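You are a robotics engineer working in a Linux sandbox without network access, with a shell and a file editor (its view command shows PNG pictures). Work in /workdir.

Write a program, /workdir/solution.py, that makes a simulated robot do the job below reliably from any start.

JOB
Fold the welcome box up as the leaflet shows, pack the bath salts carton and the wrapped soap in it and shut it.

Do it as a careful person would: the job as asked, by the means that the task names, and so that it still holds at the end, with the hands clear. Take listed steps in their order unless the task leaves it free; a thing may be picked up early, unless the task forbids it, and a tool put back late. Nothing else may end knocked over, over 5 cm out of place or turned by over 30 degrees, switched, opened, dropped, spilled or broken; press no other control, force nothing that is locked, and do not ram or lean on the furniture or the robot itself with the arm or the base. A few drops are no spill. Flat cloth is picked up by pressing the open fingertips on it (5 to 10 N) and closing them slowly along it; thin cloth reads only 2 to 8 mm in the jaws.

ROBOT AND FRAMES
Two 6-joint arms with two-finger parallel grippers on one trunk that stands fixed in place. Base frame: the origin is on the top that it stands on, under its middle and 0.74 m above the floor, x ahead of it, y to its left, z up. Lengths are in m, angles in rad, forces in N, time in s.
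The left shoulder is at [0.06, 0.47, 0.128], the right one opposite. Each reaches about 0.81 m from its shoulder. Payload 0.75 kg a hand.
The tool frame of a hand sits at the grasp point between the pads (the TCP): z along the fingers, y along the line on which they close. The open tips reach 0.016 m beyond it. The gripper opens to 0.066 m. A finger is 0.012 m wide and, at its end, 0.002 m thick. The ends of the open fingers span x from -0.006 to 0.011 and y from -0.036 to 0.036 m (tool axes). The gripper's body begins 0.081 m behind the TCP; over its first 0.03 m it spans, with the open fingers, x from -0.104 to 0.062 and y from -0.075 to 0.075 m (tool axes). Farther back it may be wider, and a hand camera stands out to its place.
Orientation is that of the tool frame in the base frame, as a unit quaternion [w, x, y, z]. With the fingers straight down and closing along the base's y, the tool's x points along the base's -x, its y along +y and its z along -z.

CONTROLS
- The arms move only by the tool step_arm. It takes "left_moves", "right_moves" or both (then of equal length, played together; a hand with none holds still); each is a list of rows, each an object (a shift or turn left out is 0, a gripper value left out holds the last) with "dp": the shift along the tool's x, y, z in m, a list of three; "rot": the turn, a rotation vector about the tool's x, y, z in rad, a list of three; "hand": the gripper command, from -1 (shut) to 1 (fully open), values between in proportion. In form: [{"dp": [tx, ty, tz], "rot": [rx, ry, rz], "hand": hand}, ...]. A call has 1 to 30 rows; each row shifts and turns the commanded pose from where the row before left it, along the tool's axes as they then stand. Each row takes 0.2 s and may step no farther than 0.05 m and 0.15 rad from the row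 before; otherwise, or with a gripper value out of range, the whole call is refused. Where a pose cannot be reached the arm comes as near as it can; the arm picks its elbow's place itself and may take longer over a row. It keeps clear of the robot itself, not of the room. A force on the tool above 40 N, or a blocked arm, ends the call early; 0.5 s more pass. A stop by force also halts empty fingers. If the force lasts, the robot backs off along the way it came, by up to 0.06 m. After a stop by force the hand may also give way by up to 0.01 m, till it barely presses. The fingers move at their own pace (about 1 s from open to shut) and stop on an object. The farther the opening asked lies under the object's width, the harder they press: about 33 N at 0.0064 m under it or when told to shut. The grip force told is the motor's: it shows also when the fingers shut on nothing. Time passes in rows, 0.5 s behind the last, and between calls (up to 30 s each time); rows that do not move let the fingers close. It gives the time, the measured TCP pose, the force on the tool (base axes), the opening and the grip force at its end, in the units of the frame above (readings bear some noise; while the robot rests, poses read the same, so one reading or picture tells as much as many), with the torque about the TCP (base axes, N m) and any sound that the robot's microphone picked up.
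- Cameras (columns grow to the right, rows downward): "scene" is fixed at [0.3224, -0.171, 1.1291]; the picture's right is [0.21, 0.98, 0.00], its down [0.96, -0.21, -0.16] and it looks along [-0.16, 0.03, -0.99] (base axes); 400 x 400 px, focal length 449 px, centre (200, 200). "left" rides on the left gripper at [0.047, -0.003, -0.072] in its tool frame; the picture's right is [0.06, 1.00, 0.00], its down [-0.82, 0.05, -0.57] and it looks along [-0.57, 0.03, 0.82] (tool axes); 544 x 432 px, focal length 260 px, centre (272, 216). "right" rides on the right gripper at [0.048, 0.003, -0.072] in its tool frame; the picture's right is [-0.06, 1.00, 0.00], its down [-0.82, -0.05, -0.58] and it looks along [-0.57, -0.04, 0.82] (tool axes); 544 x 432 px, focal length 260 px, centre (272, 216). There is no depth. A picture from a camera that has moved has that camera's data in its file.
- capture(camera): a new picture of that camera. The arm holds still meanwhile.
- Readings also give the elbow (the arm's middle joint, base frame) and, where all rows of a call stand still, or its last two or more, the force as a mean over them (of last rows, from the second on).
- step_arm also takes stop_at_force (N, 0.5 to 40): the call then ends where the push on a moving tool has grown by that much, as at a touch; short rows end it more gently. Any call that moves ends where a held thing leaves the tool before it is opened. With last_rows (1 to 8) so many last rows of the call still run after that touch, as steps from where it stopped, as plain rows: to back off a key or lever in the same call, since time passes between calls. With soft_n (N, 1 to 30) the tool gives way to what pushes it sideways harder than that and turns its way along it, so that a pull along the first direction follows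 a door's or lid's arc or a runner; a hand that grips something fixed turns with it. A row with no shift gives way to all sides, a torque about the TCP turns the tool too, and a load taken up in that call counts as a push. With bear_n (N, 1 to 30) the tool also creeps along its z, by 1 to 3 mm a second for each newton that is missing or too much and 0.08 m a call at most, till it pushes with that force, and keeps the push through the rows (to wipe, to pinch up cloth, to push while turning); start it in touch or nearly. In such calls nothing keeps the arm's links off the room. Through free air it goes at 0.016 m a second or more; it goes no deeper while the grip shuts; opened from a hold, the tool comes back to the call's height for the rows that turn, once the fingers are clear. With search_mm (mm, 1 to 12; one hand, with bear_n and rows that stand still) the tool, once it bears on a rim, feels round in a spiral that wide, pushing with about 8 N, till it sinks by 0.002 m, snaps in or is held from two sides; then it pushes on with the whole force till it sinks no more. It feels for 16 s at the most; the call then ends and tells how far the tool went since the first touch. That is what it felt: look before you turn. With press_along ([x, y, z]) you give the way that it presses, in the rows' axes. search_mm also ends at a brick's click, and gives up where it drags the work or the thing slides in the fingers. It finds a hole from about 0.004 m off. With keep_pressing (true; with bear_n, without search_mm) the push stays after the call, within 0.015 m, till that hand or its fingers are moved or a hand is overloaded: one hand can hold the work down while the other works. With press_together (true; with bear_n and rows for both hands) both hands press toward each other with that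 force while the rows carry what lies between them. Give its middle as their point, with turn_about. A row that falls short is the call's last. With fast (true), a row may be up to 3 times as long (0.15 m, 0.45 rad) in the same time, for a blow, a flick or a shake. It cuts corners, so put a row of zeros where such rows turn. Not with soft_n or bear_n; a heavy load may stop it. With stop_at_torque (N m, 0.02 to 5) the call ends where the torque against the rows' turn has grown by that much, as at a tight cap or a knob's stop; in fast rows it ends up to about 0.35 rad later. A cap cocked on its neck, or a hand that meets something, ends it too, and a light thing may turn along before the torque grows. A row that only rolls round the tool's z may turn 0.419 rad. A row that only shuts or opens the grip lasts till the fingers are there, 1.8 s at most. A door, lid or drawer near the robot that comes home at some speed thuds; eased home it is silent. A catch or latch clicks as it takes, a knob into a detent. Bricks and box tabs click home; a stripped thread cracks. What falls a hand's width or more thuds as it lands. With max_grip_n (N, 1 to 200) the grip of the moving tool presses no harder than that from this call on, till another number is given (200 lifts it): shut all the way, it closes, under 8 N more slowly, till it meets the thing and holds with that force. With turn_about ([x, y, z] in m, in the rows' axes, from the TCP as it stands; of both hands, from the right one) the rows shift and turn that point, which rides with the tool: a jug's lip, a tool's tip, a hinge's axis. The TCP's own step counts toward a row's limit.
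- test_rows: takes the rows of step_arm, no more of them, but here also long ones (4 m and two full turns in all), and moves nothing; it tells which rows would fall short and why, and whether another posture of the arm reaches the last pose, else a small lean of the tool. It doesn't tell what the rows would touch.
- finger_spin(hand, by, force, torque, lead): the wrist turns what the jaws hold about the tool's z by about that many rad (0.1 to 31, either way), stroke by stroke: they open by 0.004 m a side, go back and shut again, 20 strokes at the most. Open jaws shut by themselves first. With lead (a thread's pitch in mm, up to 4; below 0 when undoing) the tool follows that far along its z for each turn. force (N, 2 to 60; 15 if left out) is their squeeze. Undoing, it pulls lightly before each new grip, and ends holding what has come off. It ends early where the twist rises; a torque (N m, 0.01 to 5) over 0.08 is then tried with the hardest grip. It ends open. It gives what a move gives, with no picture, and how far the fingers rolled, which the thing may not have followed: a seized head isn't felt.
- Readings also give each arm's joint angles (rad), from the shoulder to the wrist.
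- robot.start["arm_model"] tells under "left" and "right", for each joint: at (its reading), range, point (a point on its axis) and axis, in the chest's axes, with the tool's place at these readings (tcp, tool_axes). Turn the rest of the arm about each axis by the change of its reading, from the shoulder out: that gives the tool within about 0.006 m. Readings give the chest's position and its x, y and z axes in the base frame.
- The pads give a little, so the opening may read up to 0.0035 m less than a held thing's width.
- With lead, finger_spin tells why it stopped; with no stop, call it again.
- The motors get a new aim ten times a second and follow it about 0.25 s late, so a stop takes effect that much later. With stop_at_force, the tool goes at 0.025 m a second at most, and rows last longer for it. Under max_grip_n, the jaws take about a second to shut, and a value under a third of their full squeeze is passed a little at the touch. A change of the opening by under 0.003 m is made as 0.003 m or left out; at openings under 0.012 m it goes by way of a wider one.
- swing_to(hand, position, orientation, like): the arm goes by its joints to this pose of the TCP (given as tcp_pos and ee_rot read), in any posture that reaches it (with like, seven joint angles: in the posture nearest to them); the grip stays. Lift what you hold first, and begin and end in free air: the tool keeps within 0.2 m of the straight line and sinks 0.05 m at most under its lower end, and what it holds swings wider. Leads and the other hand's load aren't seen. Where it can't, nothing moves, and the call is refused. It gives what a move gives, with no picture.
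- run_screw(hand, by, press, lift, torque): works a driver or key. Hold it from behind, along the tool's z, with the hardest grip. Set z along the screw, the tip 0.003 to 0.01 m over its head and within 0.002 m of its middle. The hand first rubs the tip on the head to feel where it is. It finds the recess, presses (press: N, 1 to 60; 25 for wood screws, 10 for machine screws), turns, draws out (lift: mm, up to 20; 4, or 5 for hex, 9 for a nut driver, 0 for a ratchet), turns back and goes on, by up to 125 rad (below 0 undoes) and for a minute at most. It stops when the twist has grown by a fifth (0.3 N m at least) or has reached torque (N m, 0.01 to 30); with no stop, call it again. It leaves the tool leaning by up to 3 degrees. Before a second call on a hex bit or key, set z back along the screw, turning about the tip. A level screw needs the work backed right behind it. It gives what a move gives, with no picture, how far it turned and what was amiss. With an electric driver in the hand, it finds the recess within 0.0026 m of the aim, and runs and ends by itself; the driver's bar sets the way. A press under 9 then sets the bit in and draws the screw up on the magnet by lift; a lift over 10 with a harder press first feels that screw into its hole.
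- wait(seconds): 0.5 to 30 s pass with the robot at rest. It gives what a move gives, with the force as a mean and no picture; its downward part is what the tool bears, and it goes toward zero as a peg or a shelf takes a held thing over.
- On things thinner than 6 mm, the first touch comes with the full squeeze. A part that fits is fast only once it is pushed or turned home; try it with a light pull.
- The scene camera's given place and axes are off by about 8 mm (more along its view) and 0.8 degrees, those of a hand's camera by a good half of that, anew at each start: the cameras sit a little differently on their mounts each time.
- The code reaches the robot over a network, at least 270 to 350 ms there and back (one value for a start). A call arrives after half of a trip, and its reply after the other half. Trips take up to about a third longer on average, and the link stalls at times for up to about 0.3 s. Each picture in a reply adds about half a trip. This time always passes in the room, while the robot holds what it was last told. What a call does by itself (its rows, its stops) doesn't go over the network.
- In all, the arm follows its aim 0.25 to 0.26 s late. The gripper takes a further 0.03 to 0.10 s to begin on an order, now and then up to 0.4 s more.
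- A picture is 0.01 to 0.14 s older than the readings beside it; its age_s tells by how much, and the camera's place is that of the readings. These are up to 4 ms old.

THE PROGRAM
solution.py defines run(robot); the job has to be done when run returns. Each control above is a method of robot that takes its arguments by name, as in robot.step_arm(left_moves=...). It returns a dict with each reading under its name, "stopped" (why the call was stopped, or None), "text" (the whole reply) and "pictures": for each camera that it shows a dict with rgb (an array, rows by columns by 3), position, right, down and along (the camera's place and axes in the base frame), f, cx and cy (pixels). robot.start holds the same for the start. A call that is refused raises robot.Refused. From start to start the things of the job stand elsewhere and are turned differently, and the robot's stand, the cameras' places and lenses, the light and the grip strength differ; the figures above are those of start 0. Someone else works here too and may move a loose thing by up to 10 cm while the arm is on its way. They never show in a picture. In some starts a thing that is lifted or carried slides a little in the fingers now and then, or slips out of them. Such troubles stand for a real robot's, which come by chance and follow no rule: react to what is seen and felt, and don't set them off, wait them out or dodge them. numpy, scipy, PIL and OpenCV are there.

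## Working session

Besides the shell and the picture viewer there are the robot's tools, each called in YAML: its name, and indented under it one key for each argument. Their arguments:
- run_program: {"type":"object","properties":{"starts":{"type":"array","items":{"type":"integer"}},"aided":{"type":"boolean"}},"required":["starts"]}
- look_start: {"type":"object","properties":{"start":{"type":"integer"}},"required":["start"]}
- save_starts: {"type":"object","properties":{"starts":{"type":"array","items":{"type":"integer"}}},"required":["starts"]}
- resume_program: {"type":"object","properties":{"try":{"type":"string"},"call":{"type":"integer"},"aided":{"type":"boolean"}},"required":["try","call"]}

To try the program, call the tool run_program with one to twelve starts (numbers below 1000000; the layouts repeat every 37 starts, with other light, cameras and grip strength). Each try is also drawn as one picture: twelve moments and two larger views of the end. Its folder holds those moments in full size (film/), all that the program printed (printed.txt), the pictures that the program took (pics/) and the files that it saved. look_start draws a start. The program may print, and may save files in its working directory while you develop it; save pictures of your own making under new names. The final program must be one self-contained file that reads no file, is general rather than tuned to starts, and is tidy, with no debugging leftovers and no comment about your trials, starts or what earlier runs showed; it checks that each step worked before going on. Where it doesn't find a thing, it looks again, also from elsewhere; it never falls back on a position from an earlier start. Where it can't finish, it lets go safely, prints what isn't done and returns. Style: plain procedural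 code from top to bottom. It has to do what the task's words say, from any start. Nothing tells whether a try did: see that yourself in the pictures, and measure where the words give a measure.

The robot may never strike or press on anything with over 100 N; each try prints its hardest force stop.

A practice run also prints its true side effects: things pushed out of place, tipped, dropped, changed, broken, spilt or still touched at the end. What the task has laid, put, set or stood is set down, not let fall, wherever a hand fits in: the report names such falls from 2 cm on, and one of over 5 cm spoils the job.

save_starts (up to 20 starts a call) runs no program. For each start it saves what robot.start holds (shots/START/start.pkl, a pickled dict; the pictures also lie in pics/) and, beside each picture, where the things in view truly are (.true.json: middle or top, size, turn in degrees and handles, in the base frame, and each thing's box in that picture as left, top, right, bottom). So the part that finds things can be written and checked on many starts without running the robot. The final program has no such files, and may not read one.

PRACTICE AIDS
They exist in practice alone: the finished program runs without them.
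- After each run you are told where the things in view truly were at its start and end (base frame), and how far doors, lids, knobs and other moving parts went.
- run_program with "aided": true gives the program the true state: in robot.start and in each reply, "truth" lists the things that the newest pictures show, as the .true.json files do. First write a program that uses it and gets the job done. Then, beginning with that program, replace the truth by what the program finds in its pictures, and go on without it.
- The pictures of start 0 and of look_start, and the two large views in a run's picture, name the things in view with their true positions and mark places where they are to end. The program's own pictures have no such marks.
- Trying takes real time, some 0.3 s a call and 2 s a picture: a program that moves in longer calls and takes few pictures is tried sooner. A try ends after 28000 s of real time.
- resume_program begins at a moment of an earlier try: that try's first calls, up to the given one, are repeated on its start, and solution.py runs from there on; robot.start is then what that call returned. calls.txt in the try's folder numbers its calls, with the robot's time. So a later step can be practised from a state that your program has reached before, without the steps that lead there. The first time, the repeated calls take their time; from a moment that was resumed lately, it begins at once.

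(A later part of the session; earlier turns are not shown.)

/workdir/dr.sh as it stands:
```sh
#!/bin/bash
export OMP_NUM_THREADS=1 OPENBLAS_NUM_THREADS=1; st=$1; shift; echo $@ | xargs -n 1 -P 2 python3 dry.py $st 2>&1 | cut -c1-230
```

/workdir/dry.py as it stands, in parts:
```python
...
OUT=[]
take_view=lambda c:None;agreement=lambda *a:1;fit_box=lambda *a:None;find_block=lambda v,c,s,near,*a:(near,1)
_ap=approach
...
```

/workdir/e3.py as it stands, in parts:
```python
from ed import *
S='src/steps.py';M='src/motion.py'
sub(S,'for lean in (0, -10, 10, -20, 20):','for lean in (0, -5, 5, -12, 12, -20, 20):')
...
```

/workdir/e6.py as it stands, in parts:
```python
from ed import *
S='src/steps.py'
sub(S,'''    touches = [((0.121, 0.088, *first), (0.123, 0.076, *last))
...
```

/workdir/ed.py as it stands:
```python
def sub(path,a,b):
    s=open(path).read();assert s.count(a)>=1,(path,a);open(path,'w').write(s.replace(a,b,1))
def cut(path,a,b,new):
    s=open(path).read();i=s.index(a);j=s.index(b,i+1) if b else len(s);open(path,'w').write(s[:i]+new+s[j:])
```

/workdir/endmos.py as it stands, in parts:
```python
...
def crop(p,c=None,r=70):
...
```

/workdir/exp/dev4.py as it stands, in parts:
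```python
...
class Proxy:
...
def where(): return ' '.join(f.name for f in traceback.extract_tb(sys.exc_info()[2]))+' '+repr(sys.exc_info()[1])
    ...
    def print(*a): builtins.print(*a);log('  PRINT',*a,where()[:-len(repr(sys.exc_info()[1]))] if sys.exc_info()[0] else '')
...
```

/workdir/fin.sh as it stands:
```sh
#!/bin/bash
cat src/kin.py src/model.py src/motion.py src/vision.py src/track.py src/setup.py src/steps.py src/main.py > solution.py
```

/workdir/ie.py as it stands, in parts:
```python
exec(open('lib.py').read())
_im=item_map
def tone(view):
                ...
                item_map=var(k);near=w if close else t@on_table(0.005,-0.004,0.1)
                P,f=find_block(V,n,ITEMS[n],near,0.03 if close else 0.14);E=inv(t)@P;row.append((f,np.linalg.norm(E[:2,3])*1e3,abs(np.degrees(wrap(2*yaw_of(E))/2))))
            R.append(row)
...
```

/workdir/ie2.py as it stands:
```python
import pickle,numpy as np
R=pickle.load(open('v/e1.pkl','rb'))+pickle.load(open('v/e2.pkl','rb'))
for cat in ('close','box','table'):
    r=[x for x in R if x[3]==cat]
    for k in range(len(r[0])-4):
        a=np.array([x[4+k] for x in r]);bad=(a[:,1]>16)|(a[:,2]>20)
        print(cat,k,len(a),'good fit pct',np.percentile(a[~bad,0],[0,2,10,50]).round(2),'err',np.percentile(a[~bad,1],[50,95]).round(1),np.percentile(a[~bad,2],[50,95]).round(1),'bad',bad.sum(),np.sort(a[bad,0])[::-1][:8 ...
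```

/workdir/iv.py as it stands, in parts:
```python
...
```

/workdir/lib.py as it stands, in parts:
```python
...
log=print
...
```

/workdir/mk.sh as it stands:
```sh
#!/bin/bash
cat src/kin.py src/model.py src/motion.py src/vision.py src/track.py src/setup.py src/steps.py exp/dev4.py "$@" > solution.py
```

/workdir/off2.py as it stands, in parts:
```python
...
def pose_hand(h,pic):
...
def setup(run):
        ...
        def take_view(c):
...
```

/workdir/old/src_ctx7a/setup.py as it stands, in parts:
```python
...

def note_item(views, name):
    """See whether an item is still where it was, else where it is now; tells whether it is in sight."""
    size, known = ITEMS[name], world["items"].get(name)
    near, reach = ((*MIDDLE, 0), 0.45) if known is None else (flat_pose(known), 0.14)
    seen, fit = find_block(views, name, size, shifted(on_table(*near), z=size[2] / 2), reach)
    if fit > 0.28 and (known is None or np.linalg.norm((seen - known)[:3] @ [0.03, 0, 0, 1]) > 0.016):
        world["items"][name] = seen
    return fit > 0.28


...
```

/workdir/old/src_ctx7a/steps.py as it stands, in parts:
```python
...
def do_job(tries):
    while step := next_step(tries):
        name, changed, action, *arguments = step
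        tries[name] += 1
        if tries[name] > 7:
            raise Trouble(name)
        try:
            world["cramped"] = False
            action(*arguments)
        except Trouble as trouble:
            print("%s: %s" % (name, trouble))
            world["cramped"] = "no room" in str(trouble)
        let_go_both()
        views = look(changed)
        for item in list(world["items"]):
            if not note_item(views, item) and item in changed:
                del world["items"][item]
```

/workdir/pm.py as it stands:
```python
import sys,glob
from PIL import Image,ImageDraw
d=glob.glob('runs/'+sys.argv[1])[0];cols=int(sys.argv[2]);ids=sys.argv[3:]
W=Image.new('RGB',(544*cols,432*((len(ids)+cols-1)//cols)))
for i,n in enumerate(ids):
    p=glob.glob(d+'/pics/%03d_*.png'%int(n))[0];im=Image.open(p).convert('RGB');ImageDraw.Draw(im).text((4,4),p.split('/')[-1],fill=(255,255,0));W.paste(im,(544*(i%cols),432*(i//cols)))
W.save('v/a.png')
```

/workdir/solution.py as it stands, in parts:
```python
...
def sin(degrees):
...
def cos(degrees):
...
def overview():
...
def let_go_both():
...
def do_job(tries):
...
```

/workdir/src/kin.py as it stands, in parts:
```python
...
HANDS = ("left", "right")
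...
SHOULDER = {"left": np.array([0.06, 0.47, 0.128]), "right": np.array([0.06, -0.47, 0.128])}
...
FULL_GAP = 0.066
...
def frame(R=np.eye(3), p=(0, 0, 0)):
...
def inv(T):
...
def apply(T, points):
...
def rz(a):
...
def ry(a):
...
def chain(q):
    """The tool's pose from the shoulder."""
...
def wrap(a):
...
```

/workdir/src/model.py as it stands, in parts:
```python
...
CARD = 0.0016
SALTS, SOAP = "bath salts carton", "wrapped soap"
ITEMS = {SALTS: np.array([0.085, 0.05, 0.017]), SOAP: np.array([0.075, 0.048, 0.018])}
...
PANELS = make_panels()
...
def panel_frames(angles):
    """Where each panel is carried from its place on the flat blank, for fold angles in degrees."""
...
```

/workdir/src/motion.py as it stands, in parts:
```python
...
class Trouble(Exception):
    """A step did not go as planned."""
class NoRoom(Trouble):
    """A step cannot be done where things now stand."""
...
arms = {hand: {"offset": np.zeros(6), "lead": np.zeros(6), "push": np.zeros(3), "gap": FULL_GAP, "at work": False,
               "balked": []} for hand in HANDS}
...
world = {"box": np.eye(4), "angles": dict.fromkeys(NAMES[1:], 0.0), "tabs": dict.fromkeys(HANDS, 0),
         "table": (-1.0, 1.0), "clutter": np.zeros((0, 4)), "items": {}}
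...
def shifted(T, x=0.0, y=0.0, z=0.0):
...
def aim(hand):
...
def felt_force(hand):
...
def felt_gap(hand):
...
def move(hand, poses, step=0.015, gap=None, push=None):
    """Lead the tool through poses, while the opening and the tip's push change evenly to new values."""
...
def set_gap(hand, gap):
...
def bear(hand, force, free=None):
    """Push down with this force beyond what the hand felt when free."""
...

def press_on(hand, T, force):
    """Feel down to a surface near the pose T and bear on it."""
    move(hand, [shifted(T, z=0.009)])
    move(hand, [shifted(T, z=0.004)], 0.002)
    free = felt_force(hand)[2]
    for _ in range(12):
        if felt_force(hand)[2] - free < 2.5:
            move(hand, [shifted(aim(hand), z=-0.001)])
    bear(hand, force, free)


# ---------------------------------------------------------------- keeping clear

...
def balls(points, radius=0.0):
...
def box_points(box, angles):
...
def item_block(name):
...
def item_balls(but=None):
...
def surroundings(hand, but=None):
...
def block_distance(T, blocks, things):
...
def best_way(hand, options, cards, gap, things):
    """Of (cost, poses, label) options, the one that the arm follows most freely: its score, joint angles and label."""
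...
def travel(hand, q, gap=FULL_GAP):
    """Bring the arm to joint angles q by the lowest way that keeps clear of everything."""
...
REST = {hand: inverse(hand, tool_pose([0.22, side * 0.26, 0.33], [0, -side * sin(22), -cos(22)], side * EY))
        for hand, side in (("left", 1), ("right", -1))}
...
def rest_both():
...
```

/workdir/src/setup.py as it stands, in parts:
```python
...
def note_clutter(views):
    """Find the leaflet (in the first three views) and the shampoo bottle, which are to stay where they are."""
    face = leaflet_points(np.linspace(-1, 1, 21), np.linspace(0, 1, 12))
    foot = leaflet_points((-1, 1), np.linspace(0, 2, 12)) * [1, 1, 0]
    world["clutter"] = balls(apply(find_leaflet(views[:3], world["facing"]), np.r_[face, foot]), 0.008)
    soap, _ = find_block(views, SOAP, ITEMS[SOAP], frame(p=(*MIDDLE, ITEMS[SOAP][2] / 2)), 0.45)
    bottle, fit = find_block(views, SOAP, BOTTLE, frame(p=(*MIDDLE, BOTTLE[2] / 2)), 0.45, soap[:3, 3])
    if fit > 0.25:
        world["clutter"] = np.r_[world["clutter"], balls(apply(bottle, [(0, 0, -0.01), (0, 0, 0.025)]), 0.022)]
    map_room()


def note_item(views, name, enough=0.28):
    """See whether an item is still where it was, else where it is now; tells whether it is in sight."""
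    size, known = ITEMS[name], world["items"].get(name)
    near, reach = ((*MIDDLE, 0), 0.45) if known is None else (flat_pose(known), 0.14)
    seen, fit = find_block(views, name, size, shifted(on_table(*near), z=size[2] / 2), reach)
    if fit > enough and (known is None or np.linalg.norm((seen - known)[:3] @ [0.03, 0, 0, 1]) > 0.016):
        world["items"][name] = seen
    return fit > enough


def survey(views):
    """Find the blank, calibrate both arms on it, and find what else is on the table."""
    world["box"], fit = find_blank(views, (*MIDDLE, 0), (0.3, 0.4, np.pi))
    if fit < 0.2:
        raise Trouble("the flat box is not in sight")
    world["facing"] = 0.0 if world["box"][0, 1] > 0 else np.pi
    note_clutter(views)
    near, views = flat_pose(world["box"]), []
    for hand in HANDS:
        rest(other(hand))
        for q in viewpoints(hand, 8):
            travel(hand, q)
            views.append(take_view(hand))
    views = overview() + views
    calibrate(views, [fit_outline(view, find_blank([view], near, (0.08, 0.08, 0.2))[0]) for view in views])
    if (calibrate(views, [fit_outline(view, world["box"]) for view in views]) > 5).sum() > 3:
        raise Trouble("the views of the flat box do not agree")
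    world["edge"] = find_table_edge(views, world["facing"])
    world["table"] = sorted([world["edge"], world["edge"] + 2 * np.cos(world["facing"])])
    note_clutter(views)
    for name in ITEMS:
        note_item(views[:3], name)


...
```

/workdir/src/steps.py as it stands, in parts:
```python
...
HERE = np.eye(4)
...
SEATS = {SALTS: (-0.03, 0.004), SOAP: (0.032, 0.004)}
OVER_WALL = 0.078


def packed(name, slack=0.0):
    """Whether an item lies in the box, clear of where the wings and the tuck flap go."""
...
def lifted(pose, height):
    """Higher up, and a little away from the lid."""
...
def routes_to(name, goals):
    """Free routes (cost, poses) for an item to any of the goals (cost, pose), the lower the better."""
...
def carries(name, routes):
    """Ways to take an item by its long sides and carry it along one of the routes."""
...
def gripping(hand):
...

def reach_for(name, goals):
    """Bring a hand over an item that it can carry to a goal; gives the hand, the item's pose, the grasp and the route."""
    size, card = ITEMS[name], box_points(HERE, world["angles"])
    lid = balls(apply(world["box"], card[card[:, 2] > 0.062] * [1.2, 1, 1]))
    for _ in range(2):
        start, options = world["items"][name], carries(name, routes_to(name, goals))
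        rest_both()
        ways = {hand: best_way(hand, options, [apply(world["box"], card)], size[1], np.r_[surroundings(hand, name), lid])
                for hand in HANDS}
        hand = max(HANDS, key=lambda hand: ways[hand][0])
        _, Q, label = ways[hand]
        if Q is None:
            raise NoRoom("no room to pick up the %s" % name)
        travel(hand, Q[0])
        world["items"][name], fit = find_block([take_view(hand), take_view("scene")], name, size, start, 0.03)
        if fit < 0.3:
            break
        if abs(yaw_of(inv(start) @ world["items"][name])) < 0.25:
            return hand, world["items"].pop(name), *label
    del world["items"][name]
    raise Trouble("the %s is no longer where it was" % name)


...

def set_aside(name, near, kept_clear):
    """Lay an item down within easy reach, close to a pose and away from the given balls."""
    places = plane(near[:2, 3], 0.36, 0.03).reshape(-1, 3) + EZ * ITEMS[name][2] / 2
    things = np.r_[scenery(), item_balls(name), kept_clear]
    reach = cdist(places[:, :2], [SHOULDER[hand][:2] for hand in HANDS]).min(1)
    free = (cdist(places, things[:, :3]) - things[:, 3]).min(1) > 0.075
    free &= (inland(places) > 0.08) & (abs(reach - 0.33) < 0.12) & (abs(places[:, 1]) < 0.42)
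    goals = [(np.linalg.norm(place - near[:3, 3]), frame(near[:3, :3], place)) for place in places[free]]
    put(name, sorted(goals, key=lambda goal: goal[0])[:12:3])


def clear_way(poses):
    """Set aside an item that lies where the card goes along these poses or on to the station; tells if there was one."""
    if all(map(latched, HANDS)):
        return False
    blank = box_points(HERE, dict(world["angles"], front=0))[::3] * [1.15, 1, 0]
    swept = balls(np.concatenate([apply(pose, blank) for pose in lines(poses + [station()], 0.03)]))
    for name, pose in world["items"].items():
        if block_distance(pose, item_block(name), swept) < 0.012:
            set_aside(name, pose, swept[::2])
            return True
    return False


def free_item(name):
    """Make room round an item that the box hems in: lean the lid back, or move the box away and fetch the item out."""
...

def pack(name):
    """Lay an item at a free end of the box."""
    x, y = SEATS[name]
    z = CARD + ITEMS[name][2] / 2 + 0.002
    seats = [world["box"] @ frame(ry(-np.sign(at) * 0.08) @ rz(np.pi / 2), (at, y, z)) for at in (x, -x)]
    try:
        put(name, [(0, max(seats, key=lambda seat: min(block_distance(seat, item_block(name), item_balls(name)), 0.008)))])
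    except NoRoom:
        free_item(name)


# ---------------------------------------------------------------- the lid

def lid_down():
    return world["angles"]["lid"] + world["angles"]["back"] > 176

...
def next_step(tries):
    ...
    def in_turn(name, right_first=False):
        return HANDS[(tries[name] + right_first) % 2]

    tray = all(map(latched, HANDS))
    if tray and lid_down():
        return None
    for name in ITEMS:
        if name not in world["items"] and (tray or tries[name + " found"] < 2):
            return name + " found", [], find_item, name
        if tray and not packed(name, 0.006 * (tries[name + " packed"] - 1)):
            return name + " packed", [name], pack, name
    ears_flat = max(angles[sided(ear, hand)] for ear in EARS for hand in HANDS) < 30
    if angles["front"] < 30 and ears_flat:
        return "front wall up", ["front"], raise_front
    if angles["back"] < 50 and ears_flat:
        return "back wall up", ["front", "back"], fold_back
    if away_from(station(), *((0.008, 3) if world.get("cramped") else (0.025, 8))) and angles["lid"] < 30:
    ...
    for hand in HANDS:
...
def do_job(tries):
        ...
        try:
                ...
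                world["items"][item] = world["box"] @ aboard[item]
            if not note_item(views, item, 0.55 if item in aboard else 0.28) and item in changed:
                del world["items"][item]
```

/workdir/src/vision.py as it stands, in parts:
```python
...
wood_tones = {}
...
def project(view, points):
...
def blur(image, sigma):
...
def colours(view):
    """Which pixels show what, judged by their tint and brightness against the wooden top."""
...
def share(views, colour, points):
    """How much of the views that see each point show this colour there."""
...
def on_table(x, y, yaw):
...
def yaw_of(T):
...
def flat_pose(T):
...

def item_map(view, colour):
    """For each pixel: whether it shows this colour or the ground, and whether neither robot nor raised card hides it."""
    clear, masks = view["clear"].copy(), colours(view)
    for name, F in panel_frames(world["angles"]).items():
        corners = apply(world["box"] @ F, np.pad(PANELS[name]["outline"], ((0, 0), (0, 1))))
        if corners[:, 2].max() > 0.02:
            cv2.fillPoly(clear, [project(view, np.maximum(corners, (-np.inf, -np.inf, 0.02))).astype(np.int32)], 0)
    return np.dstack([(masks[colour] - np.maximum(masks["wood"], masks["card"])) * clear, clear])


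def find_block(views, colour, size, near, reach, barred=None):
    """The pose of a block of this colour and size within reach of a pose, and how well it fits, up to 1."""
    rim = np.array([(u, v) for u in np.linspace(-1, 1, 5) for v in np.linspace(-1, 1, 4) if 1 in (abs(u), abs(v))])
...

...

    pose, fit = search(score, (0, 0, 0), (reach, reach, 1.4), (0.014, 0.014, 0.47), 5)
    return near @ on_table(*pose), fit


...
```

```bash
cd /workdir; export OMP_NUM_THREADS=1 OPENBLAS_NUM_THREADS=1; ls runs/0[678]*/log.pkl | cut -c6-8 | uniq -c | tr '\n' ' '; time python3 ie.py v/e1.pkl $(ls runs/079*/log.pkl runs/082*/log.pkl runs/068*/log.pkl 2>/dev/null | xargs -n1 dirname) 2>&1 | tail -5; python3 ie2.py
```

```text
      4 060       1 061       1 062       1 063       1 064       1 065       1 066       8 067      12 068      12 069       1 070      12 071       1 072       1 073      12 074       1 075       1 076       1 077       1 078      11 079       1 080      10 081      11 082      12 083       1 084       1 085       1 086       1 087 close 0 231 good fit pct [0.38 0.59 0.74 0.89] err [1.7 4.1] [0.8 2.2] bad 5 [0.45 0.44 0.3  0.12 0.01]
close 1 231 good fit pct [0.33 0.55 0.73 0.92] err [1.8 4. ] [0.7 2.3] bad 5 [0.43 0.39 0.35 0.05 0.  ]
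close 2 231 good fit pct [0.31 0.51 0.73 0.9 ] err [1.8 4.1] [0.7 2.2] bad 5 [0.44 0.41 0.36 0.05 0.  ]
close 3 231 good fit pct [0.28 0.53 0.72 0.92] err [1.8 4.1] [0.8 2.2] bad 5 [0.43 0.4  0.39 0.07 0.01]
box 0 698 good fit pct [0.34 0.36 0.38 0.42] err [3.8 6.2] [1.  5.7] bad 125 [0.41 0.39 0.39 0.39 0.39 0.39 0.39 0.38]
box 1 698 good fit pct [0.49 0.57 0.62 0.72] err [3.8 6.3] [1. 4.] bad 86 [0.59 0.55 0.54 0.54 0.53 0.53 0.51 0.51]
box 2 698 good fit pct [0.49 0.52 0.55 0.6 ] err [3.7 6. ] [1. 4.] bad 13 [0.46 0.45 0.45 0.45 0.45 0.44 0.44 0.43]
box 3 698 good fit pct [0.47 0.55 0.6  0.77] err [3.8 6.2] [1.  4.4] bad 30 [0.6  0.59 0.55 0.55 0.53 0.53 0.52 0.52]
table 0 663 good fit pct [0.02 0.29 0.53 0.67] err [2.6 6.7] [2.4 7.7] bad 93 [0.56 0.55 0.54 0.54 0.54 0.54 0.54 0.54]
table 1 663 good fit pct [0.14 0.28 0.52 0.75] err [2.5 5.5] [1.  7.7] bad 95 [0.56 0.52 0.52 0.51 0.51 0.51 0.5  0.49]
table 2 663 good fit pct [0.02 0.27 0.56 0.73] err [2.5 5.4] [1.  9.1] bad 83 [0.59 0.54 0.53 0.53 0.52 0.52 0.52 0.51]
table 3 663 good fit pct [0.14 0.23 0.54 0.77] err [2.4 5.5] [1.  9.1] bad 89 [0.53 0.53 0.52 0.52 0.51 0.51 0.49 0.48]
real	4m48.874s
user	4m38.478s
sys	0m3.323s
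```

```bash
cd /workdir; export OMP_NUM_THREADS=1 OPENBLAS_NUM_THREADS=1; cat > var.py <<'E'
_im=item_map
def tone(view):
    r, g, b = np.log(blur(view["rgb"], 0.7) + 2).transpose(2, 0, 1)
    return (np.dstack([r - g, g - b, g]) - wood_tones[view["camera"]]).transpose(2, 0, 1)
def filled(mask):
    mask=mask.astype(np.uint8)
    for c in cv2.findContours(mask, cv2.RETR_EXTERNAL, cv2.CHAIN_APPROX_SIMPLE)[0]: cv2.fillConvexPoly(mask, cv2.convexHull(c), 1)
    return mask
def var(k):
    def f(view,colour):
        key=('m',k,colour)
        if key in view: return view[key]
        m=_im(view,colour);c=colours(view);clear=m[...,1];col=c[colour]
        if 'tone' not in view: view['tone']=tone(view)
        red,yellow,light=view['tone'];g=np.maximum(c['wood'],c['card'])
        if k==0: m[...,0]=(col-np.maximum(g,0.5*(1-col)))*clear
        if k==1: m[...,0]=(col-np.maximum(g,0.5*(1-col)*(light<0.3)))*clear
        if k==2: col=filled(col)*(1-c['wood']);m[...,0]=np.where(col,1,-np.maximum(g,0.5))*clear
        if k==3: col=filled(col)*(1-c['wood']);m[...,0]=np.where(col,1,-np.maximum(g,0.5*(light<0.45)))*clear
        view[key]=m.astype(np.float32);return view[key]
    return f
E
python3 - <<'E'
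s=open('ie.py').read();i=s.index('_im=item_map');j=s.index('R=[]');open('ie.py','w').write(s[:i]+"exec(open('var.py').read())\n"+s[j:])
E
python3 iv.py "
exec(open('var.py').read())
d=setup('089_start308');V=tray_at(d,551,552,553);st=shifted(on_table(.019,-.204,1.116),z=.009)
for n in (558,584,608,632,638,664,687):
    V=views_at(d,n,n+1);s=''
    for k in range(4):
        item_map=var(k);P,f=find_block(V,SOAP,ITEMS[SOAP],st@on_table(.005,.004,.1),0.03);s+=' | %.2f %s'%(f,(flat_pose(inv(st)@P)*[1e3,1e3,57]).round())
    print(n,s)
d=setup('089_start298');V=tray_at(d,604,605,606)
for n in (611,638,783):
  V=views_at(d,n,n+1)
  for name,st in ((SALTS,shifted(on_table(.336,.218,np.radians(127)),z=.009)),(SOAP,shifted(on_table(.307,.182,0),z=.009))):
    s=''
    for k in range(4):
        item_map=var(k);P,f=find_block(V,name,ITEMS[name],st@on_table(.005,.004,.1),0.03);s+=' | %.2f %s'%(f,(flat_pose(inv(st)@P)*[1e3,1e3,57]).round())
    print(n,name[0],s)
"
time (python3 ie.py v/e1.pkl $(ls runs/079*/log.pkl runs/082*/log.pkl | xargs -n1 dirname) & python3 ie.py v/e2.pkl runs/083_* runs/071_* ; wait) 2>&1 | tail -5; python3 ie2.py
```

```text
558  | 0.06 [0. 1. 4.] | 0.08 [0. 1. 4.] | 0.13 [ 1.  1. -1.] | 0.13 [ 1.  1. -1.]
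584  | 0.10 [-1.  1.  1.] | 0.12 [-1.  2.  1.] | 0.16 [ 3.  1. -1.] | 0.16 [ 3.  1. -1.]
608  | 0.07 [4. 1. 1.] | 0.08 [4. 1. 1.] | 0.13 [3. 2. 1.] | 0.13 [3. 2. 1.]
632  | 0.19 [-1.  1.  1.] | 0.20 [1. 1. 2.] | 0.25 [ 2.  0. -1.] | 0.25 [ 2.  0. -1.]
638  | 0.01 [-1.  1. -1.] | 0.02 [-1.  1. -1.] | 0.08 [ 4.  1. -1.] | 0.08 [ 4.  1. -1.]
664  | 0.09 [0. 1. 1.] | 0.11 [ 0. -0.  1.] | 0.14 [ 1.  1. -1.] | 0.14 [ 1.  1. -1.]
687  | 0.45 [1. 1. 2.] | 0.46 [1. 1. 2.] | 0.53 [-1.  2.  1.] | 0.53 [-1.  2.  1.]
611 b  | 0.38 [18.  9.  2.] | 0.42 [18.  9.  2.] | 0.49 [19.  5.  7.] | 0.50 [19.  6.  6.]
611 w  | 0.57 [-10.  17.  -4.] | 0.56 [-10.  17.  -4.] | 0.56 [ -9.  15. -11.] | 0.56 [ -9.  15. -11.]
638 b  | 0.54 [12.  5.  4.] | 0.57 [12.  3.  2.] | 0.67 [13.  3.  2.] | 0.68 [12.  3.  2.]
638 w  | 0.33 [-5. 12. -6.] | 0.38 [-5. 12. -6.] | 0.58 [-5. 12. -8.] | 0.58 [-5. 12. -8.]
783 b  | 0.57 [6. 1. 1.] | 0.59 [6. 2. 2.] | 0.71 [6. 1. 1.] | 0.72 [6. 1. 1.]
783 w  | 0.36 [ -8.  -8. -68.] | 0.46 [  1.   4. -13.] | 0.58 [-2.  2.  1.] | 0.58 [-3.  1.  2.]
close 0 182 good fit pct [0.31 0.47 0.73 0.91] err [1.8 4.2] [0.7 2.1] bad 4 [0.41 0.36 0.05 0.  ]
close 1 182 good fit pct [0.34 0.52 0.75 0.91] err [1.7 4.2] [0.7 2.1] bad 4 [0.41 0.37 0.05 0.  ]
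close 2 182 good fit pct [0.33 0.62 0.79 0.92] err [1.7 4.4] [0.8 2.3] bad 4 [0.45 0.23 0.21 0.01]
close 3 182 good fit pct [0.34 0.62 0.79 0.92] err [1.7 4.4] [0.8 2.3] bad 4 [0.45 0.23 0.2  0.01]
box 0 557 good fit pct [0.49 0.52 0.55 0.6 ] err [3.7 5.9] [1.  2.7] bad 10 [0.46 0.45 0.45 0.45 0.44 0.43 0.42 0.42]
box 1 557 good fit pct [0.5  0.52 0.55 0.59] err [3.6 5.8] [1.  2.7] bad 11 [0.46 0.46 0.46 0.45 0.45 0.43 0.43 0.43]
box 2 557 good fit pct [0.53 0.54 0.55 0.59] err [4.1 6. ] [1.  2.7] bad 13 [0.48 0.48 0.48 0.47 0.47 0.45 0.45 0.45]
box 3 557 good fit pct [0.53 0.54 0.55 0.59] err [4.1 6. ] [1.  2.7] bad 13 [0.48 0.48 0.48 0.47 0.47 0.45 0.45 0.45]
table 0 526 good fit pct [0.02 0.32 0.56 0.73] err [2.5 5.4] [1.  7.7] bad 73 [0.59 0.52 0.52 0.52 0.51 0.5  0.5  0.5 ]
table 1 526 good fit pct [0.02 0.32 0.57 0.74] err [2.5 5.4] [1.  7.7] bad 73 [0.59 0.52 0.52 0.52 0.51 0.5  0.5  0.5 ]
table 2 526 good fit pct [0.02 0.36 0.57 0.73] err [2.6 6. ] [1.  8.2] bad 72 [0.58 0.56 0.55 0.55 0.55 0.53 0.52 0.5 ]
table 3 526 good fit pct [0.02 0.36 0.57 0.73] err [2.6 6. ] [1.  8.2] bad 72 [0.58 0.56 0.55 0.55 0.55 0.53 0.52 0.5 ]
real	2m48.511s
user	5m13.372s
sys	0m6.992s
```

```bash
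cd /workdir; export OMP_NUM_THREADS=1 OPENBLAS_NUM_THREADS=1; cat >> off2.py <<'E'
def at_rest(h):
    q=REST[h]-arms[h]['offset'];T=shifted(chain(q),*SHOULDER[h])@arms[h]['lens'];pose_hand(h,{'position':T[:3,3],'right':T[:3,0],'down':T[:3,1],'along':T[:3,2]})
E
python3 iv.py "
exec(open('var.py').read())
d=setup('089_start308');V=tray_at(d,551,552,553);st=shifted(on_table(.019,-.204,1.116),z=.009);at_rest('left')
for n in (558,584,608,632,638,664,687):
    V=views_at(d,n,n+1);s=''
    for k in (2,3):
      for W in (V,V[:1]):
        item_map=var(k);P,f=find_block(W,SOAP,ITEMS[SOAP],st@on_table(.005,.004,.1),0.03);s+=' | %.2f %s'%(f,(flat_pose(inv(st)@P)*[1e3,1e3,57]).round())
    print(n,s)
v=views_at(d,558)[0];t=tone(v)
for x in range(230,335,8): print(x,t[:,120,x].round(2),t[:,60,x].round(2),t[:,148,x].round(2))
"
```

```text
558  | 0.29 [-44.   8.  -9.] | 0.29 [-44.   8.  -9.] | 0.29 [-44.   8.  -9.] | 0.29 [-44.   8.  -9.]
584  | 0.25 [-0.  3.  6.] | 0.21 [-0.  3.  6.] | 0.25 [-0.  3.  6.] | 0.21 [-0.  3.  6.]
608  | 0.23 [-0.  3.  6.] | 0.18 [-0.  3.  6.] | 0.23 [-0.  3.  6.] | 0.18 [-0.  3.  6.]
632  | 0.40 [-1.  3.  7.] | 0.39 [-1.  3.  7.] | 0.40 [-1.  3.  7.] | 0.39 [-1.  3.  7.]
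638  | 0.29 [-40.  21. -46.] | 0.29 [-40.  21. -46.] | 0.29 [-40.  21. -46.] | 0.29 [-40.  21. -46.]
664  | 0.19 [5. 1. 2.] | 0.31 [-40.   4.  -8.] | 0.19 [5. 1. 2.] | 0.31 [-40.   4.  -8.]
687  | 0.83 [-1.  2.  1.] | 0.83 [-1.  2.  1.] | 0.83 [-1.  2.  1.] | 0.83 [-1.  2.  1.]
230 [-0.05 -0.08 -0.32] [-0.24 -0.17  0.57] [-0.04 -0.06 -0.19]
238 [-0.23 -0.12  0.3 ] [-0.23 -0.16  0.52] [-0.04 -0.06 -0.27]
246 [-0.23 -0.2   0.71] [-0.24 -0.14  0.43] [-0.25 -0.09  0.31]
254 [-0.23 -0.27  0.9 ] [-0.25 -0.09  0.34] [-0.24 -0.14  0.4 ]
262 [-0.22 -0.23  0.82] [-0.27 -0.04  0.25] [-0.24 -0.17  0.5 ]
270 [-0.23 -0.17  0.55] [-0.27  0.01  0.16] [-0.23 -0.22  0.77]
278 [-0.24 -0.13  0.4 ] [-0.28  0.06  0.08] [-0.23 -0.19  0.62]
286 [-0.23 -0.09  0.31] [-0.29  0.12  0.01] [-0.25 -0.08  0.28]
294 [-0.25 -0.04  0.24] [-0.24 -0.04  0.3 ] [-0.27 -0.01  0.13]
302 [-0.29  0.07  0.06] [-0.31  0.24 -0.07] [-0.29  0.07  0.04]
310 [-0.3   0.15 -0.01] [-0.32  0.3  -0.11] [-0.3   0.12 -0.02]
318 [-0.31  0.23 -0.07] [-0.32  0.35 -0.14] [-0.22  0.17 -0.18]
326 [-0.06 -0.06 -0.32] [-0.33  0.42 -0.15] [-0.03 -0.04 -0.21]
334 [-0.03 -0.06 -0.33] [-0.18  0.17 -0.42] [-0.03 -0.04 -0.2 ]
```

```bash
cd /workdir; export OMP_NUM_THREADS=1 OPENBLAS_NUM_THREADS=1; python3 - <<'E'
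s=open('var.py').read();i=s.index("        if 'tone'");j=s.index("        view[key]=m.astype")
open('var.py','w').write(s[:i]+'''        sil=np.zeros_like(clear)
        for name, F in panel_frames(world["angles"]).items():
            corners = apply(world["box"] @ F, np.pad(PANELS[name]["outline"], ((0, 0), (0, 1))))
            cv2.fillPoly(sil, [project(view, corners).astype(np.int32)], 1)
        if k: col=filled(col)*(1-c['wood'])
        g=np.maximum(c['wood'],sil*[np.maximum(c['card'],.5),np.maximum(c['card'],.5),.5,.7][k])
        m[...,0]=np.where(col,1,-g)*clear
'''+s[j:])
E
sed -i 's/sil=np.zeros_like(clear)/sil=np.zeros(clear.shape,np.float32)/' var.py
python3 iv.py "
exec(open('var.py').read())
d=setup('089_start308');V=tray_at(d,551,552,553);st=shifted(on_table(.019,-.204,1.116),z=.009);at_rest('left')
for n in (558,584,608,632,638,664,687):
    V=views_at(d,n,n+1);s=''
    for k in (0,1):
      for W in (V,V[:1]):
        item_map=var(k);P,f=find_block(W,SOAP,ITEMS[SOAP],st@on_table(.005,.004,.1),0.03);s+=' | %.2f %s'%(f,(flat_pose(inv(st)@P)*[1e3,1e3,57]).round())
    print(n,s)
"
time (python3 ie.py v/e1.pkl $(ls runs/079*/log.pkl runs/082*/log.pkl | xargs -n1 dirname) & python3 ie.py v/e2.pkl runs/083_* runs/071_* ; wait) 2>&1 | tail -5; python3 ie2.py
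```

```text
558  | 0.47 [-1.  2.  1.] | 0.46 [-1.  2.  1.] | 0.53 [-1.  1.  1.] | 0.52 [-1.  1.  1.]
584  | 0.49 [-1. -0.  1.] | 0.48 [-1. -0.  1.] | 0.55 [-0.  2.  1.] | 0.54 [-0.  2.  1.]
608  | 0.49 [-1. -0.  1.] | 0.48 [-1. -0.  1.] | 0.55 [0. 1. 2.] | 0.55 [-1.  2.  1.]
632  | 0.56 [-1.  1.  1.] | 0.55 [-1.  1.  1.] | 0.60 [2. 1. 1.] | 0.59 [2. 1. 1.]
638  | 0.37 [-1. -0. -1.] | 0.36 [-1. -0. -1.] | 0.44 [-1.  1. -1.] | 0.43 [-1.  1. -1.]
664  | 0.48 [ 1.  0. -1.] | 0.46 [0. 1. 1.] | 0.53 [-0.  2.  2.] | 0.52 [-0.  2.  2.]
687  | 0.81 [1. 1. 2.] | 0.80 [1. 2. 1.] | 0.89 [-1.  2.  1.] | 0.89 [-1.  2.  1.]
close 0 182 good fit pct [0.62 0.68 0.79 0.9 ] err [1.7 3.9] [0.7 2.1] bad 3 [0.3  0.17 0.01]
close 1 182 good fit pct [0.62 0.71 0.79 0.91] err [1.7 4.1] [0.8 2.4] bad 3 [0.42 0.26 0.01]
close 2 182 good fit pct [0.62 0.71 0.79 0.91] err [1.7 4.1] [0.8 2.4] bad 3 [0.42 0.26 0.01]
close 3 182 good fit pct [0.62 0.71 0.79 0.91] err [1.7 4.1] [0.8 2.4] bad 3 [0.42 0.26 0.01]
box 0 557 good fit pct [0.49 0.52 0.55 0.6 ] err [3.7 6. ] [1.  2.7] bad 7 [0.46 0.45 0.45 0.44 0.43 0.42 0.41]
box 1 557 good fit pct [0.53 0.54 0.55 0.59] err [4.1 6.1] [1.  2.7] bad 13 [0.48 0.48 0.47 0.47 0.47 0.45 0.44 0.44]
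box 2 557 good fit pct [0.53 0.54 0.55 0.59] err [4.1 6. ] [1.  2.7] bad 12 [0.48 0.47 0.47 0.47 0.46 0.45 0.44 0.43]
box 3 557 good fit pct [0.59 0.6  0.62 0.66] err [4.1 6. ] [1.  2.7] bad 8 [0.54 0.53 0.52 0.51 0.51 0.48 0.46 0.45]
table 0 526 good fit pct [0.02 0.33 0.54 0.67] err [2.6 6.7] [2.4 7.7] bad 83 [0.56 0.54 0.54 0.54 0.54 0.54 0.53 0.53]
table 1 526 good fit pct [0.02 0.31 0.53 0.67] err [2.6 7. ] [2.4 9.4] bad 83 [0.59 0.57 0.57 0.56 0.55 0.55 0.55 0.54]
table 2 526 good fit pct [0.02 0.31 0.53 0.67] err [2.6 7. ] [2.4 9.4] bad 83 [0.59 0.57 0.57 0.56 0.55 0.55 0.55 0.54]
table 3 526 good fit pct [0.02 0.31 0.53 0.67] err [2.6 7. ] [2.4 9.4] bad 83 [0.59 0.57 0.57 0.56 0.55 0.55 0.55 0.54]
real	2m51.117s
user	5m24.459s
sys	0m6.706s
```

```bash
cd /workdir; ls runs/089_start297/pics/*.png | xargs -n1 basename | sed 's/.png//' | tail -58 | head -30| tr '\n' ' '
```

```text
505_right 506_scene 510_right 511_scene 566_left 567_right 568_scene 573_left 574_scene 586_left 587_right 588_scene 593_left 594_right 595_scene 600_left 601_right 602_scene 608_left 609_scene 623_left 624_right 625_scene 631_left 632_scene 645_left 646_right 647_scene 650_left 651_scene 
```

```bash
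cd /workdir; python3 pm.py 089_start297 3 586 608 645; python3 -c "
from PIL import Image
im=Image.open('v/a.png');im.crop((0,0,im.width,260)).resize((1224,195)).save('v/a.png')"
```

```text
(no output)
```

View /workdir/v/a.png

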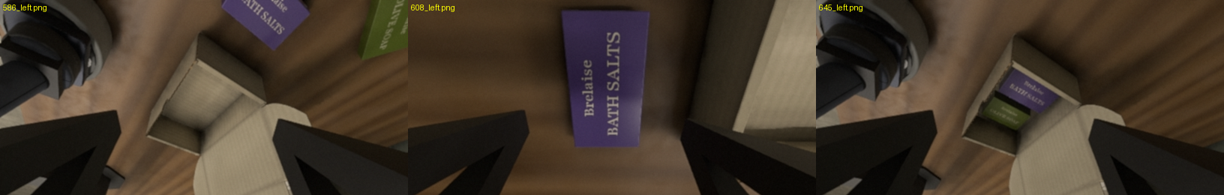

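```bash
cd /workdir; python3 - <<'E'
from ed import *
cut('src/vision.py','def item_map(','def find_block(','''def item_map(view, colour):
    """For each pixel: whether it shows this colour or the ground, and whether neither robot nor raised card hides it."""
    clear, card, masks = view["clear"].copy(), np.zeros_like(view["clear"]), colours(view)
    for name, F in panel_frames(world["angles"]).items():
        corners = apply(world["box"] @ F, np.pad(PANELS[name]["outline"], ((0, 0), (0, 1))))
        cv2.fillPoly(card, [project(view, corners).astype(np.int32)], 0.6)
        if corners[:, 2].max() > 0.02:
            cv2.fillPoly(clear, [project(view, np.maximum(corners, (-np.inf, -np.inf, 0.02))).astype(np.int32)], 0)
    return np.dstack([np.where(masks[colour], 1, -np.maximum(masks["wood"], card)) * clear, clear])


''')
sub('src/vision.py','def find_block(views, colour, size, near, reach, barred=None):','def find_block(views, colour, size, near, reach, turn=1.4, barred=None):')
sub('src/vision.py','(reach, reach, 1.4)','(reach, reach, turn)')
sub('src/setup.py','0.45, soap[:3, 3])','0.45, barred=soap[:3, 3])')
sub('src/setup.py','def note_item(views, name, enough=0.28):','def note_item(views, name):')
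cut('src/setup.py','    if fit > enough and (known','def survey','''    if fit > 0.28 and (known is None or fit > find_block(views, name, size, known, 0.003, 0)[1] + 0.1):
        world["items"][name] = seen
    return fit > 0.28


''')
E
export OMP_NUM_THREADS=1 OPENBLAS_NUM_THREADS=1
python3 - <<'E'
s=open('ie.py').read()
s=s.replace("exec(open('var.py').read())\n","").replace("for k in range(4):","for k in range(1):").replace("item_map=var(k);","").replace("abs(np.degrees(wrap(2*yaw_of(E))/2))))","abs(np.degrees(wrap(2*yaw_of(E))/2)),f-find_block(V,n,ITEMS[n],t,0.003,0)[1],f-find_block(V,n,ITEMS[n],t@on_table(0.02,0,0),0.003,0)[1],f-find_block(V,n,ITEMS[n],t@on_table(0,0.02,0),0.003,0)[1],f-find_block(V,n,ITEMS[n],t@on_table(0.04,0,0),0.003,0)[1]))")
open('ie.py','w').write(s)
open('ie2.py','a').write("        print('   gain of bad',np.sort(a[bad&(a[:,0]>.28),3])[::-1][:10].round(2),'gain if off by 20 along/across, 40 along',np.percentile(a[~bad,4:],[5,25,50],axis=0).T.round(2).tolist())\n")
E
time (python3 ie.py v/e1.pkl $(ls runs/079*/log.pkl runs/082*/log.pkl | xargs -n1 dirname) & python3 ie.py v/e2.pkl runs/083_* runs/071_* ; wait) 2>&1 | tail -5; python3 ie2.py
```

```text
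close 0 182 good fit pct [0.62 0.68 0.79 0.89] err [1.7 3.9] [0.7 2.1] bad 3 [0.3  0.17 0.01]
   gain of bad [-0.42] gain if off by 20 along/across, 40 along [[0.22, 0.32, 0.39], [0.35, 0.46, 0.55], [0.44, 0.61, 0.72]]
box 0 557 good fit pct [0.52 0.56 0.58 0.63] err [3.6 6. ] [1.  2.7] bad 7 [0.48 0.45 0.45 0.43 0.42 0.42 0.4 ]
   gain of bad [-0.08 -0.09 -0.1  -0.1  -0.11 -0.13 -0.14] gain if off by 20 along/across, 40 along [[0.12, 0.18, 0.21], [0.16, 0.21, 0.24], [0.3, 0.34, 0.37]]
table 0 526 good fit pct [0.02 0.33 0.54 0.67] err [2.6 6.7] [2.4 7.7] bad 83 [0.56 0.54 0.54 0.54 0.54 0.54 0.53 0.53]
   gain of bad [0.25 0.22 0.21 0.21 0.2  0.17 0.14 0.12 0.11 0.1 ] gain if off by 20 along/across, 40 along [[0.06, 0.15, 0.22], [0.09, 0.18, 0.24], [0.18, 0.38, 0.48]]
real	1m15.696s
user	2m18.749s
sys	0m5.269s
```

```bash
cd /workdir; python3 - <<'E'
from ed import *
cut('src/motion.py','def press_on(','# ---------------------------------------------------------------- keeping clear','''def feel_down(hand, steps, step, force):
    """Sink step by step till the hand feels this much more force; tells whether it does."""
    free = felt_force(hand)[2]
    for _ in range(steps):
        move(hand, [shifted(aim(hand), z=-step)])
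        if felt_force(hand)[2] - free >= force:
            return True
    return False


def press_on(hand, T, force):
    """Feel down to a surface near the pose T and bear on it."""
    move(hand, [shifted(T, z=0.009)])
    move(hand, [shifted(T, z=0.004)], 0.002)
    free = felt_force(hand)[2]
    feel_down(hand, 12, 0.001, 2.5)
    bear(hand, force, free)


''')
cut('src/steps.py','def reach_for(','def set_aside(','''def room_beside(name, points):
    """How far points round an item, in its own frame, are from the other item."""
    places = balls(apply(world["items"][name], points))
    others = {each: pose for each, pose in world["items"].items() if each != name}
    return min((block_distance(pose, item_block(each), places) for each, pose in others.items()), default=1.0)


def huddled(name):
    """Whether an item lies on the table on or against the other one."""
    return room_beside(name, TOP_FACE * ITEMS[name]) < 0.016 and not packed(name, 0.03)


def grip_shift(name):
    """From the item's middle to where the fingers pass the other item, or else stay above it."""
    def room(along):
        return min(room_beside(name, [(along + x, y, 0) for x in (-0.01, 0.01) for y in (-0.036, -0.025, 0.025, 0.036)]), 0.008)

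    along = max((0, -0.012, 0.012, -0.022, 0.022), key=lambda along: room(along) - 0.15 * abs(along))
    return along, 0, 0.016 * (room(along) < -0.002)


def reach_for(name, goals):
    """Bring a hand over an item that it can carry to a goal; gives the hand, the grasp and the route."""
    size, card = ITEMS[name], box_points(HERE, world["angles"])
    lid = balls(apply(world["box"], card[card[:, 2] > 0.062] * [1.2, 1, 1]))
    for _ in range(2):
        start, options = world["items"][name], carries(name, routes_to(name, goals))
        rest_both()
        ways = {hand: best_way(hand, options, [apply(world["box"], card)], size[1], np.r_[surroundings(hand, name), lid])
                for hand in HANDS}
        hand = max(HANDS, key=lambda hand: ways[hand][0])
        _, Q, label = ways[hand]
        if Q is None:
            raise NoRoom("no room to pick up the %s" % name)
        travel(hand, Q[0])
        views = [take_view(hand), take_view("scene")]
        seen, fit = find_block(views, name, size, start, 0.03)
        if fit < 0.3:
            arms[hand]["balked"].append(Q[0])
            break
        world["items"][name] = seen
        for each in set(world["items"]) - {name}:
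            note_item(views, each)
            if share(views[:1], each, apply(seen, TOP_FACE * size * [0.85, 0.85, 1])).mean() > 0.05:
                raise Trouble("the %s lies under the %s" % (name, each))
        if abs(yaw_of(inv(start) @ seen)) < 0.25:
            return hand, *label
    del world["items"][name]
    raise Trouble("the %s is not seen where it was" % name)


def put(name, goals):
    """Pick an item up, carry it low, and set it down at one of the goals."""
    (hand, grasp, route), size = reach_for(name, goals), ITEMS[name]
    grasp = shifted(grasp, *grip_shift(name))
    seen = world["items"].pop(name)
    arms[hand]["at work"] = True
    move(hand, [shifted(seen, z=0.05) @ grasp, shifted(seen, z=0.036) @ grasp])
    if feel_down(hand, 10, 0.0028, 7):
        raise Trouble("the %s hand came down on something at the %s" % (hand, name))
    move(hand, [seen @ grasp])
    set_gap(hand, size[1] - 0.005)
    if not gripping(hand) or felt_gap(hand) > size[1] + 0.006:
        set_gap(hand, FULL_GAP)
        raise Trouble("the %s hand missed the %s" % (hand, name))
    try:
        move(hand, [pose @ grasp for pose in route[1:-1] + [shifted(route[-1], z=0.01)]], 0.026)
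    except Trouble:
        if gripping(hand):
            reached = np.argmin([np.linalg.norm(pose @ grasp - aim(hand)) for pose in route])
            move(hand, [pose @ grasp for pose in route[reached::-1]])
            set_gap(hand, FULL_GAP)
        raise
    with suppress(Trouble):
        move(hand, [route[-1] @ grasp], 0.003)
    set_gap(hand, size[1] + 0.006)
    move(hand, [lifted(route[-1], OVER_WALL) @ grasp])
    arms[hand]["at work"] = False
    world["items"][name] = shifted(on_table(*flat_pose(route[-1])), z=size[2] / 2)


''')
sub('src/steps.py','OVER_WALL = 0.078\n','OVER_WALL = 0.078\nTOP_FACE = np.array([(x, y, 0.5) for x in np.linspace(-0.5, 0.5, 9) for y in np.linspace(-0.5, 0.5, 6)])\n')
sub('src/steps.py','def clear_way(','''def part_items(name):
    set_aside(name, world["items"][name], balls(box_points(world["box"], world["angles"]) * [1, 1, 0]))


def clear_way(''')
cut('src/steps.py','def pack(','# ---------------------------------------------------------------- the lid','''def pack(name):
    """Lay an item at a free end of the box: the far one first, so that the second need not pass over it."""
    (x, y), start = SEATS[name], world["items"][name]
    z = CARD + ITEMS[name][2] / 2 + 0.002
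    seats = [world["box"] @ frame(ry(-np.sign(at) * 0.08) @ rz(np.pi / 2), (at, y, z)) for at in (x, -x)]
    seats.sort(key=lambda seat: -np.linalg.norm((seat - start)[:2, 3]))
    try:
        put(name, [(0, max(seats, key=lambda seat: min(block_distance(seat, item_block(name), item_balls(name)), 0.008)))])
    except NoRoom:
        if packed(name, 0.03):
            raise
        free_item(name)


''')
sub('src/steps.py','''            return name + " found", [], find_item, name
        if tray and not packed''','''            return name + " found", [], find_item, name
    if any(map(huddled, world["items"])) and tries["items apart"] < 6:
        return "items apart", list(ITEMS), part_items, (SOAP, SALTS)[tries["items apart"] % 2]
    for name in ITEMS:
        if tray and not packed''')
sub('src/steps.py','note_item(views, item, 0.55 if item in aboard else 0.28)','note_item(views, item)')
E
grep -n "SEATS" src/*.py; cat st5.py | head -20; cat sm.sh
```

```text
src/steps.py:586:SEATS = {SALTS: (-0.03, 0.004), SOAP: (0.032, 0.004)}
src/steps.py:771:    (x, y), start = SEATS[name], world["items"][name]
exec(open('lib.py').read())
import collections
R=collections.defaultdict(list)
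for d in sorted(sum([glob.glob('runs/'+a+'*') for a in sys.argv[1:]],[])):
    try: L=pickle.load(open(d+'/log.pkl','rb'))
    except: continue
    on={}
    for l in L:
        if 'world' in l: S=l;bases.update(S['bases'])
        if l['kind']=='step': tag=l['tag']
        if l['kind']!='move' or 'S' not in dir(): continue
        link['reply']=l['r']
        for h in HANDS:
            if l['aim'][h] is None: continue
            arms[h]['offset']=S['arms'][h]['offset'];A=forward(h,l['aim'][h]);t,a=apply(true_pose(h),TIP),apply(A,TIP)
            if t[2]<0.008 and l['r'][h+'_grasp_force']<4 and l['r'][h+'_contact_force'][2]>5 and l['r'][h+'_finger_gap']<0.004:
                on[h]=((tag[:9] if 'wall up' in tag else 'hold'),int(round(np.degrees(np.arccos(-A[2,2])))),'roll' if abs(A[2,1])>0.1 else 'flat'),(l['r'][h+'_contact_force'][2],l['r'][h+'_finger_gap']*1e3,*apply(inv(S['world']['box']),t)*1e3,A[2,0]*100,A[2,1]*100)
            elif h in on and a[2]>0.03:
                k,f=on.pop(h);R[k].append((round(np.linalg.norm(t-a)*1e3),d[5:],l['n'],np.round(f,1).tolist()))
for k in sorted(R):
#!/bin/bash
# sm.sh RUN : one line of steps per start + troubles
for d in runs/$1*; do echo "== ${d:5} $(grep -o '#[0-9]* [a-z +-]* t=' $d/log.txt | sed -E 's/#[0-9]* //;s/ t=//;s/ (left|right)$//;s/front wall up/RF/;s/back wall up/FB/;s/box between the arms/C/;s/front square/FS/;s/front ear/fe/;s/back ear/be/;s/side wall/S/;s/bath salts carton (p|f).*/\1B/;s/wrapped soap (p|f).*/\1W/;s/wing crease/w/;s/wing/q/;s/lid shut/L/' | tr '\n' ' ') $(grep -o 't=[0-9]*' $d/log.txt | tail -1)"; grep -E "PRINT|Error|Trouble|REFUSED|  ! |stopped$" $d/log.txt | grep -vE "held thing left the tool; the c|click, click" | cut -c1-150 | head -${2:-8}; done
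```

```bash
cd /workdir; cat > exp/k1.py <<'E'

def true_items():
    return ' '.join('%s(%.0f,%.0f,%.0f,%.0f)'%(n[0],*np.array(D['truth'][n]['centre'])*1e3,D['truth'][n]['yaw']) for n in ITEMS)
def main(tries):
    global STOP
    rng=np.random.default_rng(int(abs(world['box'][0,3])*1e5))
    STOP=lambda s,tries:s[0]=='front wall up'
    for k in range(3):
        low=world['items'].pop(SALTS);a=rng.uniform(0,6.28);r=rng.uniform(0.01,0.055);yaw=rng.uniform(-1.5,1.5)
        goal=low@frame(rz(yaw),(r*np.cos(a),r*np.sin(a),0.021));log('STACK',np.round([r*np.cos(a)*1e3,r*np.sin(a)*1e3,yaw*57]))
        try: put(SOAP,[(0,goal)])
        except Trouble as e: log('setup',e)
        let_go_both();world['items'].pop(SOAP,None);world['items'][SALTS]=low;overview();log('  before',true_items())
        try: do_job(Counter())
        except KeyboardInterrupt: pass
        log('  after',true_items())
E
./mk.sh exp/k1.py; sed -i 's/find_block=lambda v,c,s,near,\*a:(near,1)/find_block=lambda v,c,s,near,*a:(near,1);share=lambda *a:np.zeros(1);note_item=lambda *a:True/' dry.py; (./dr.sh w $(seq 0 36) > v/dry.txt 2>&1 &); sleep 45; cat v/dry.txt
```

```text
(no output)
```

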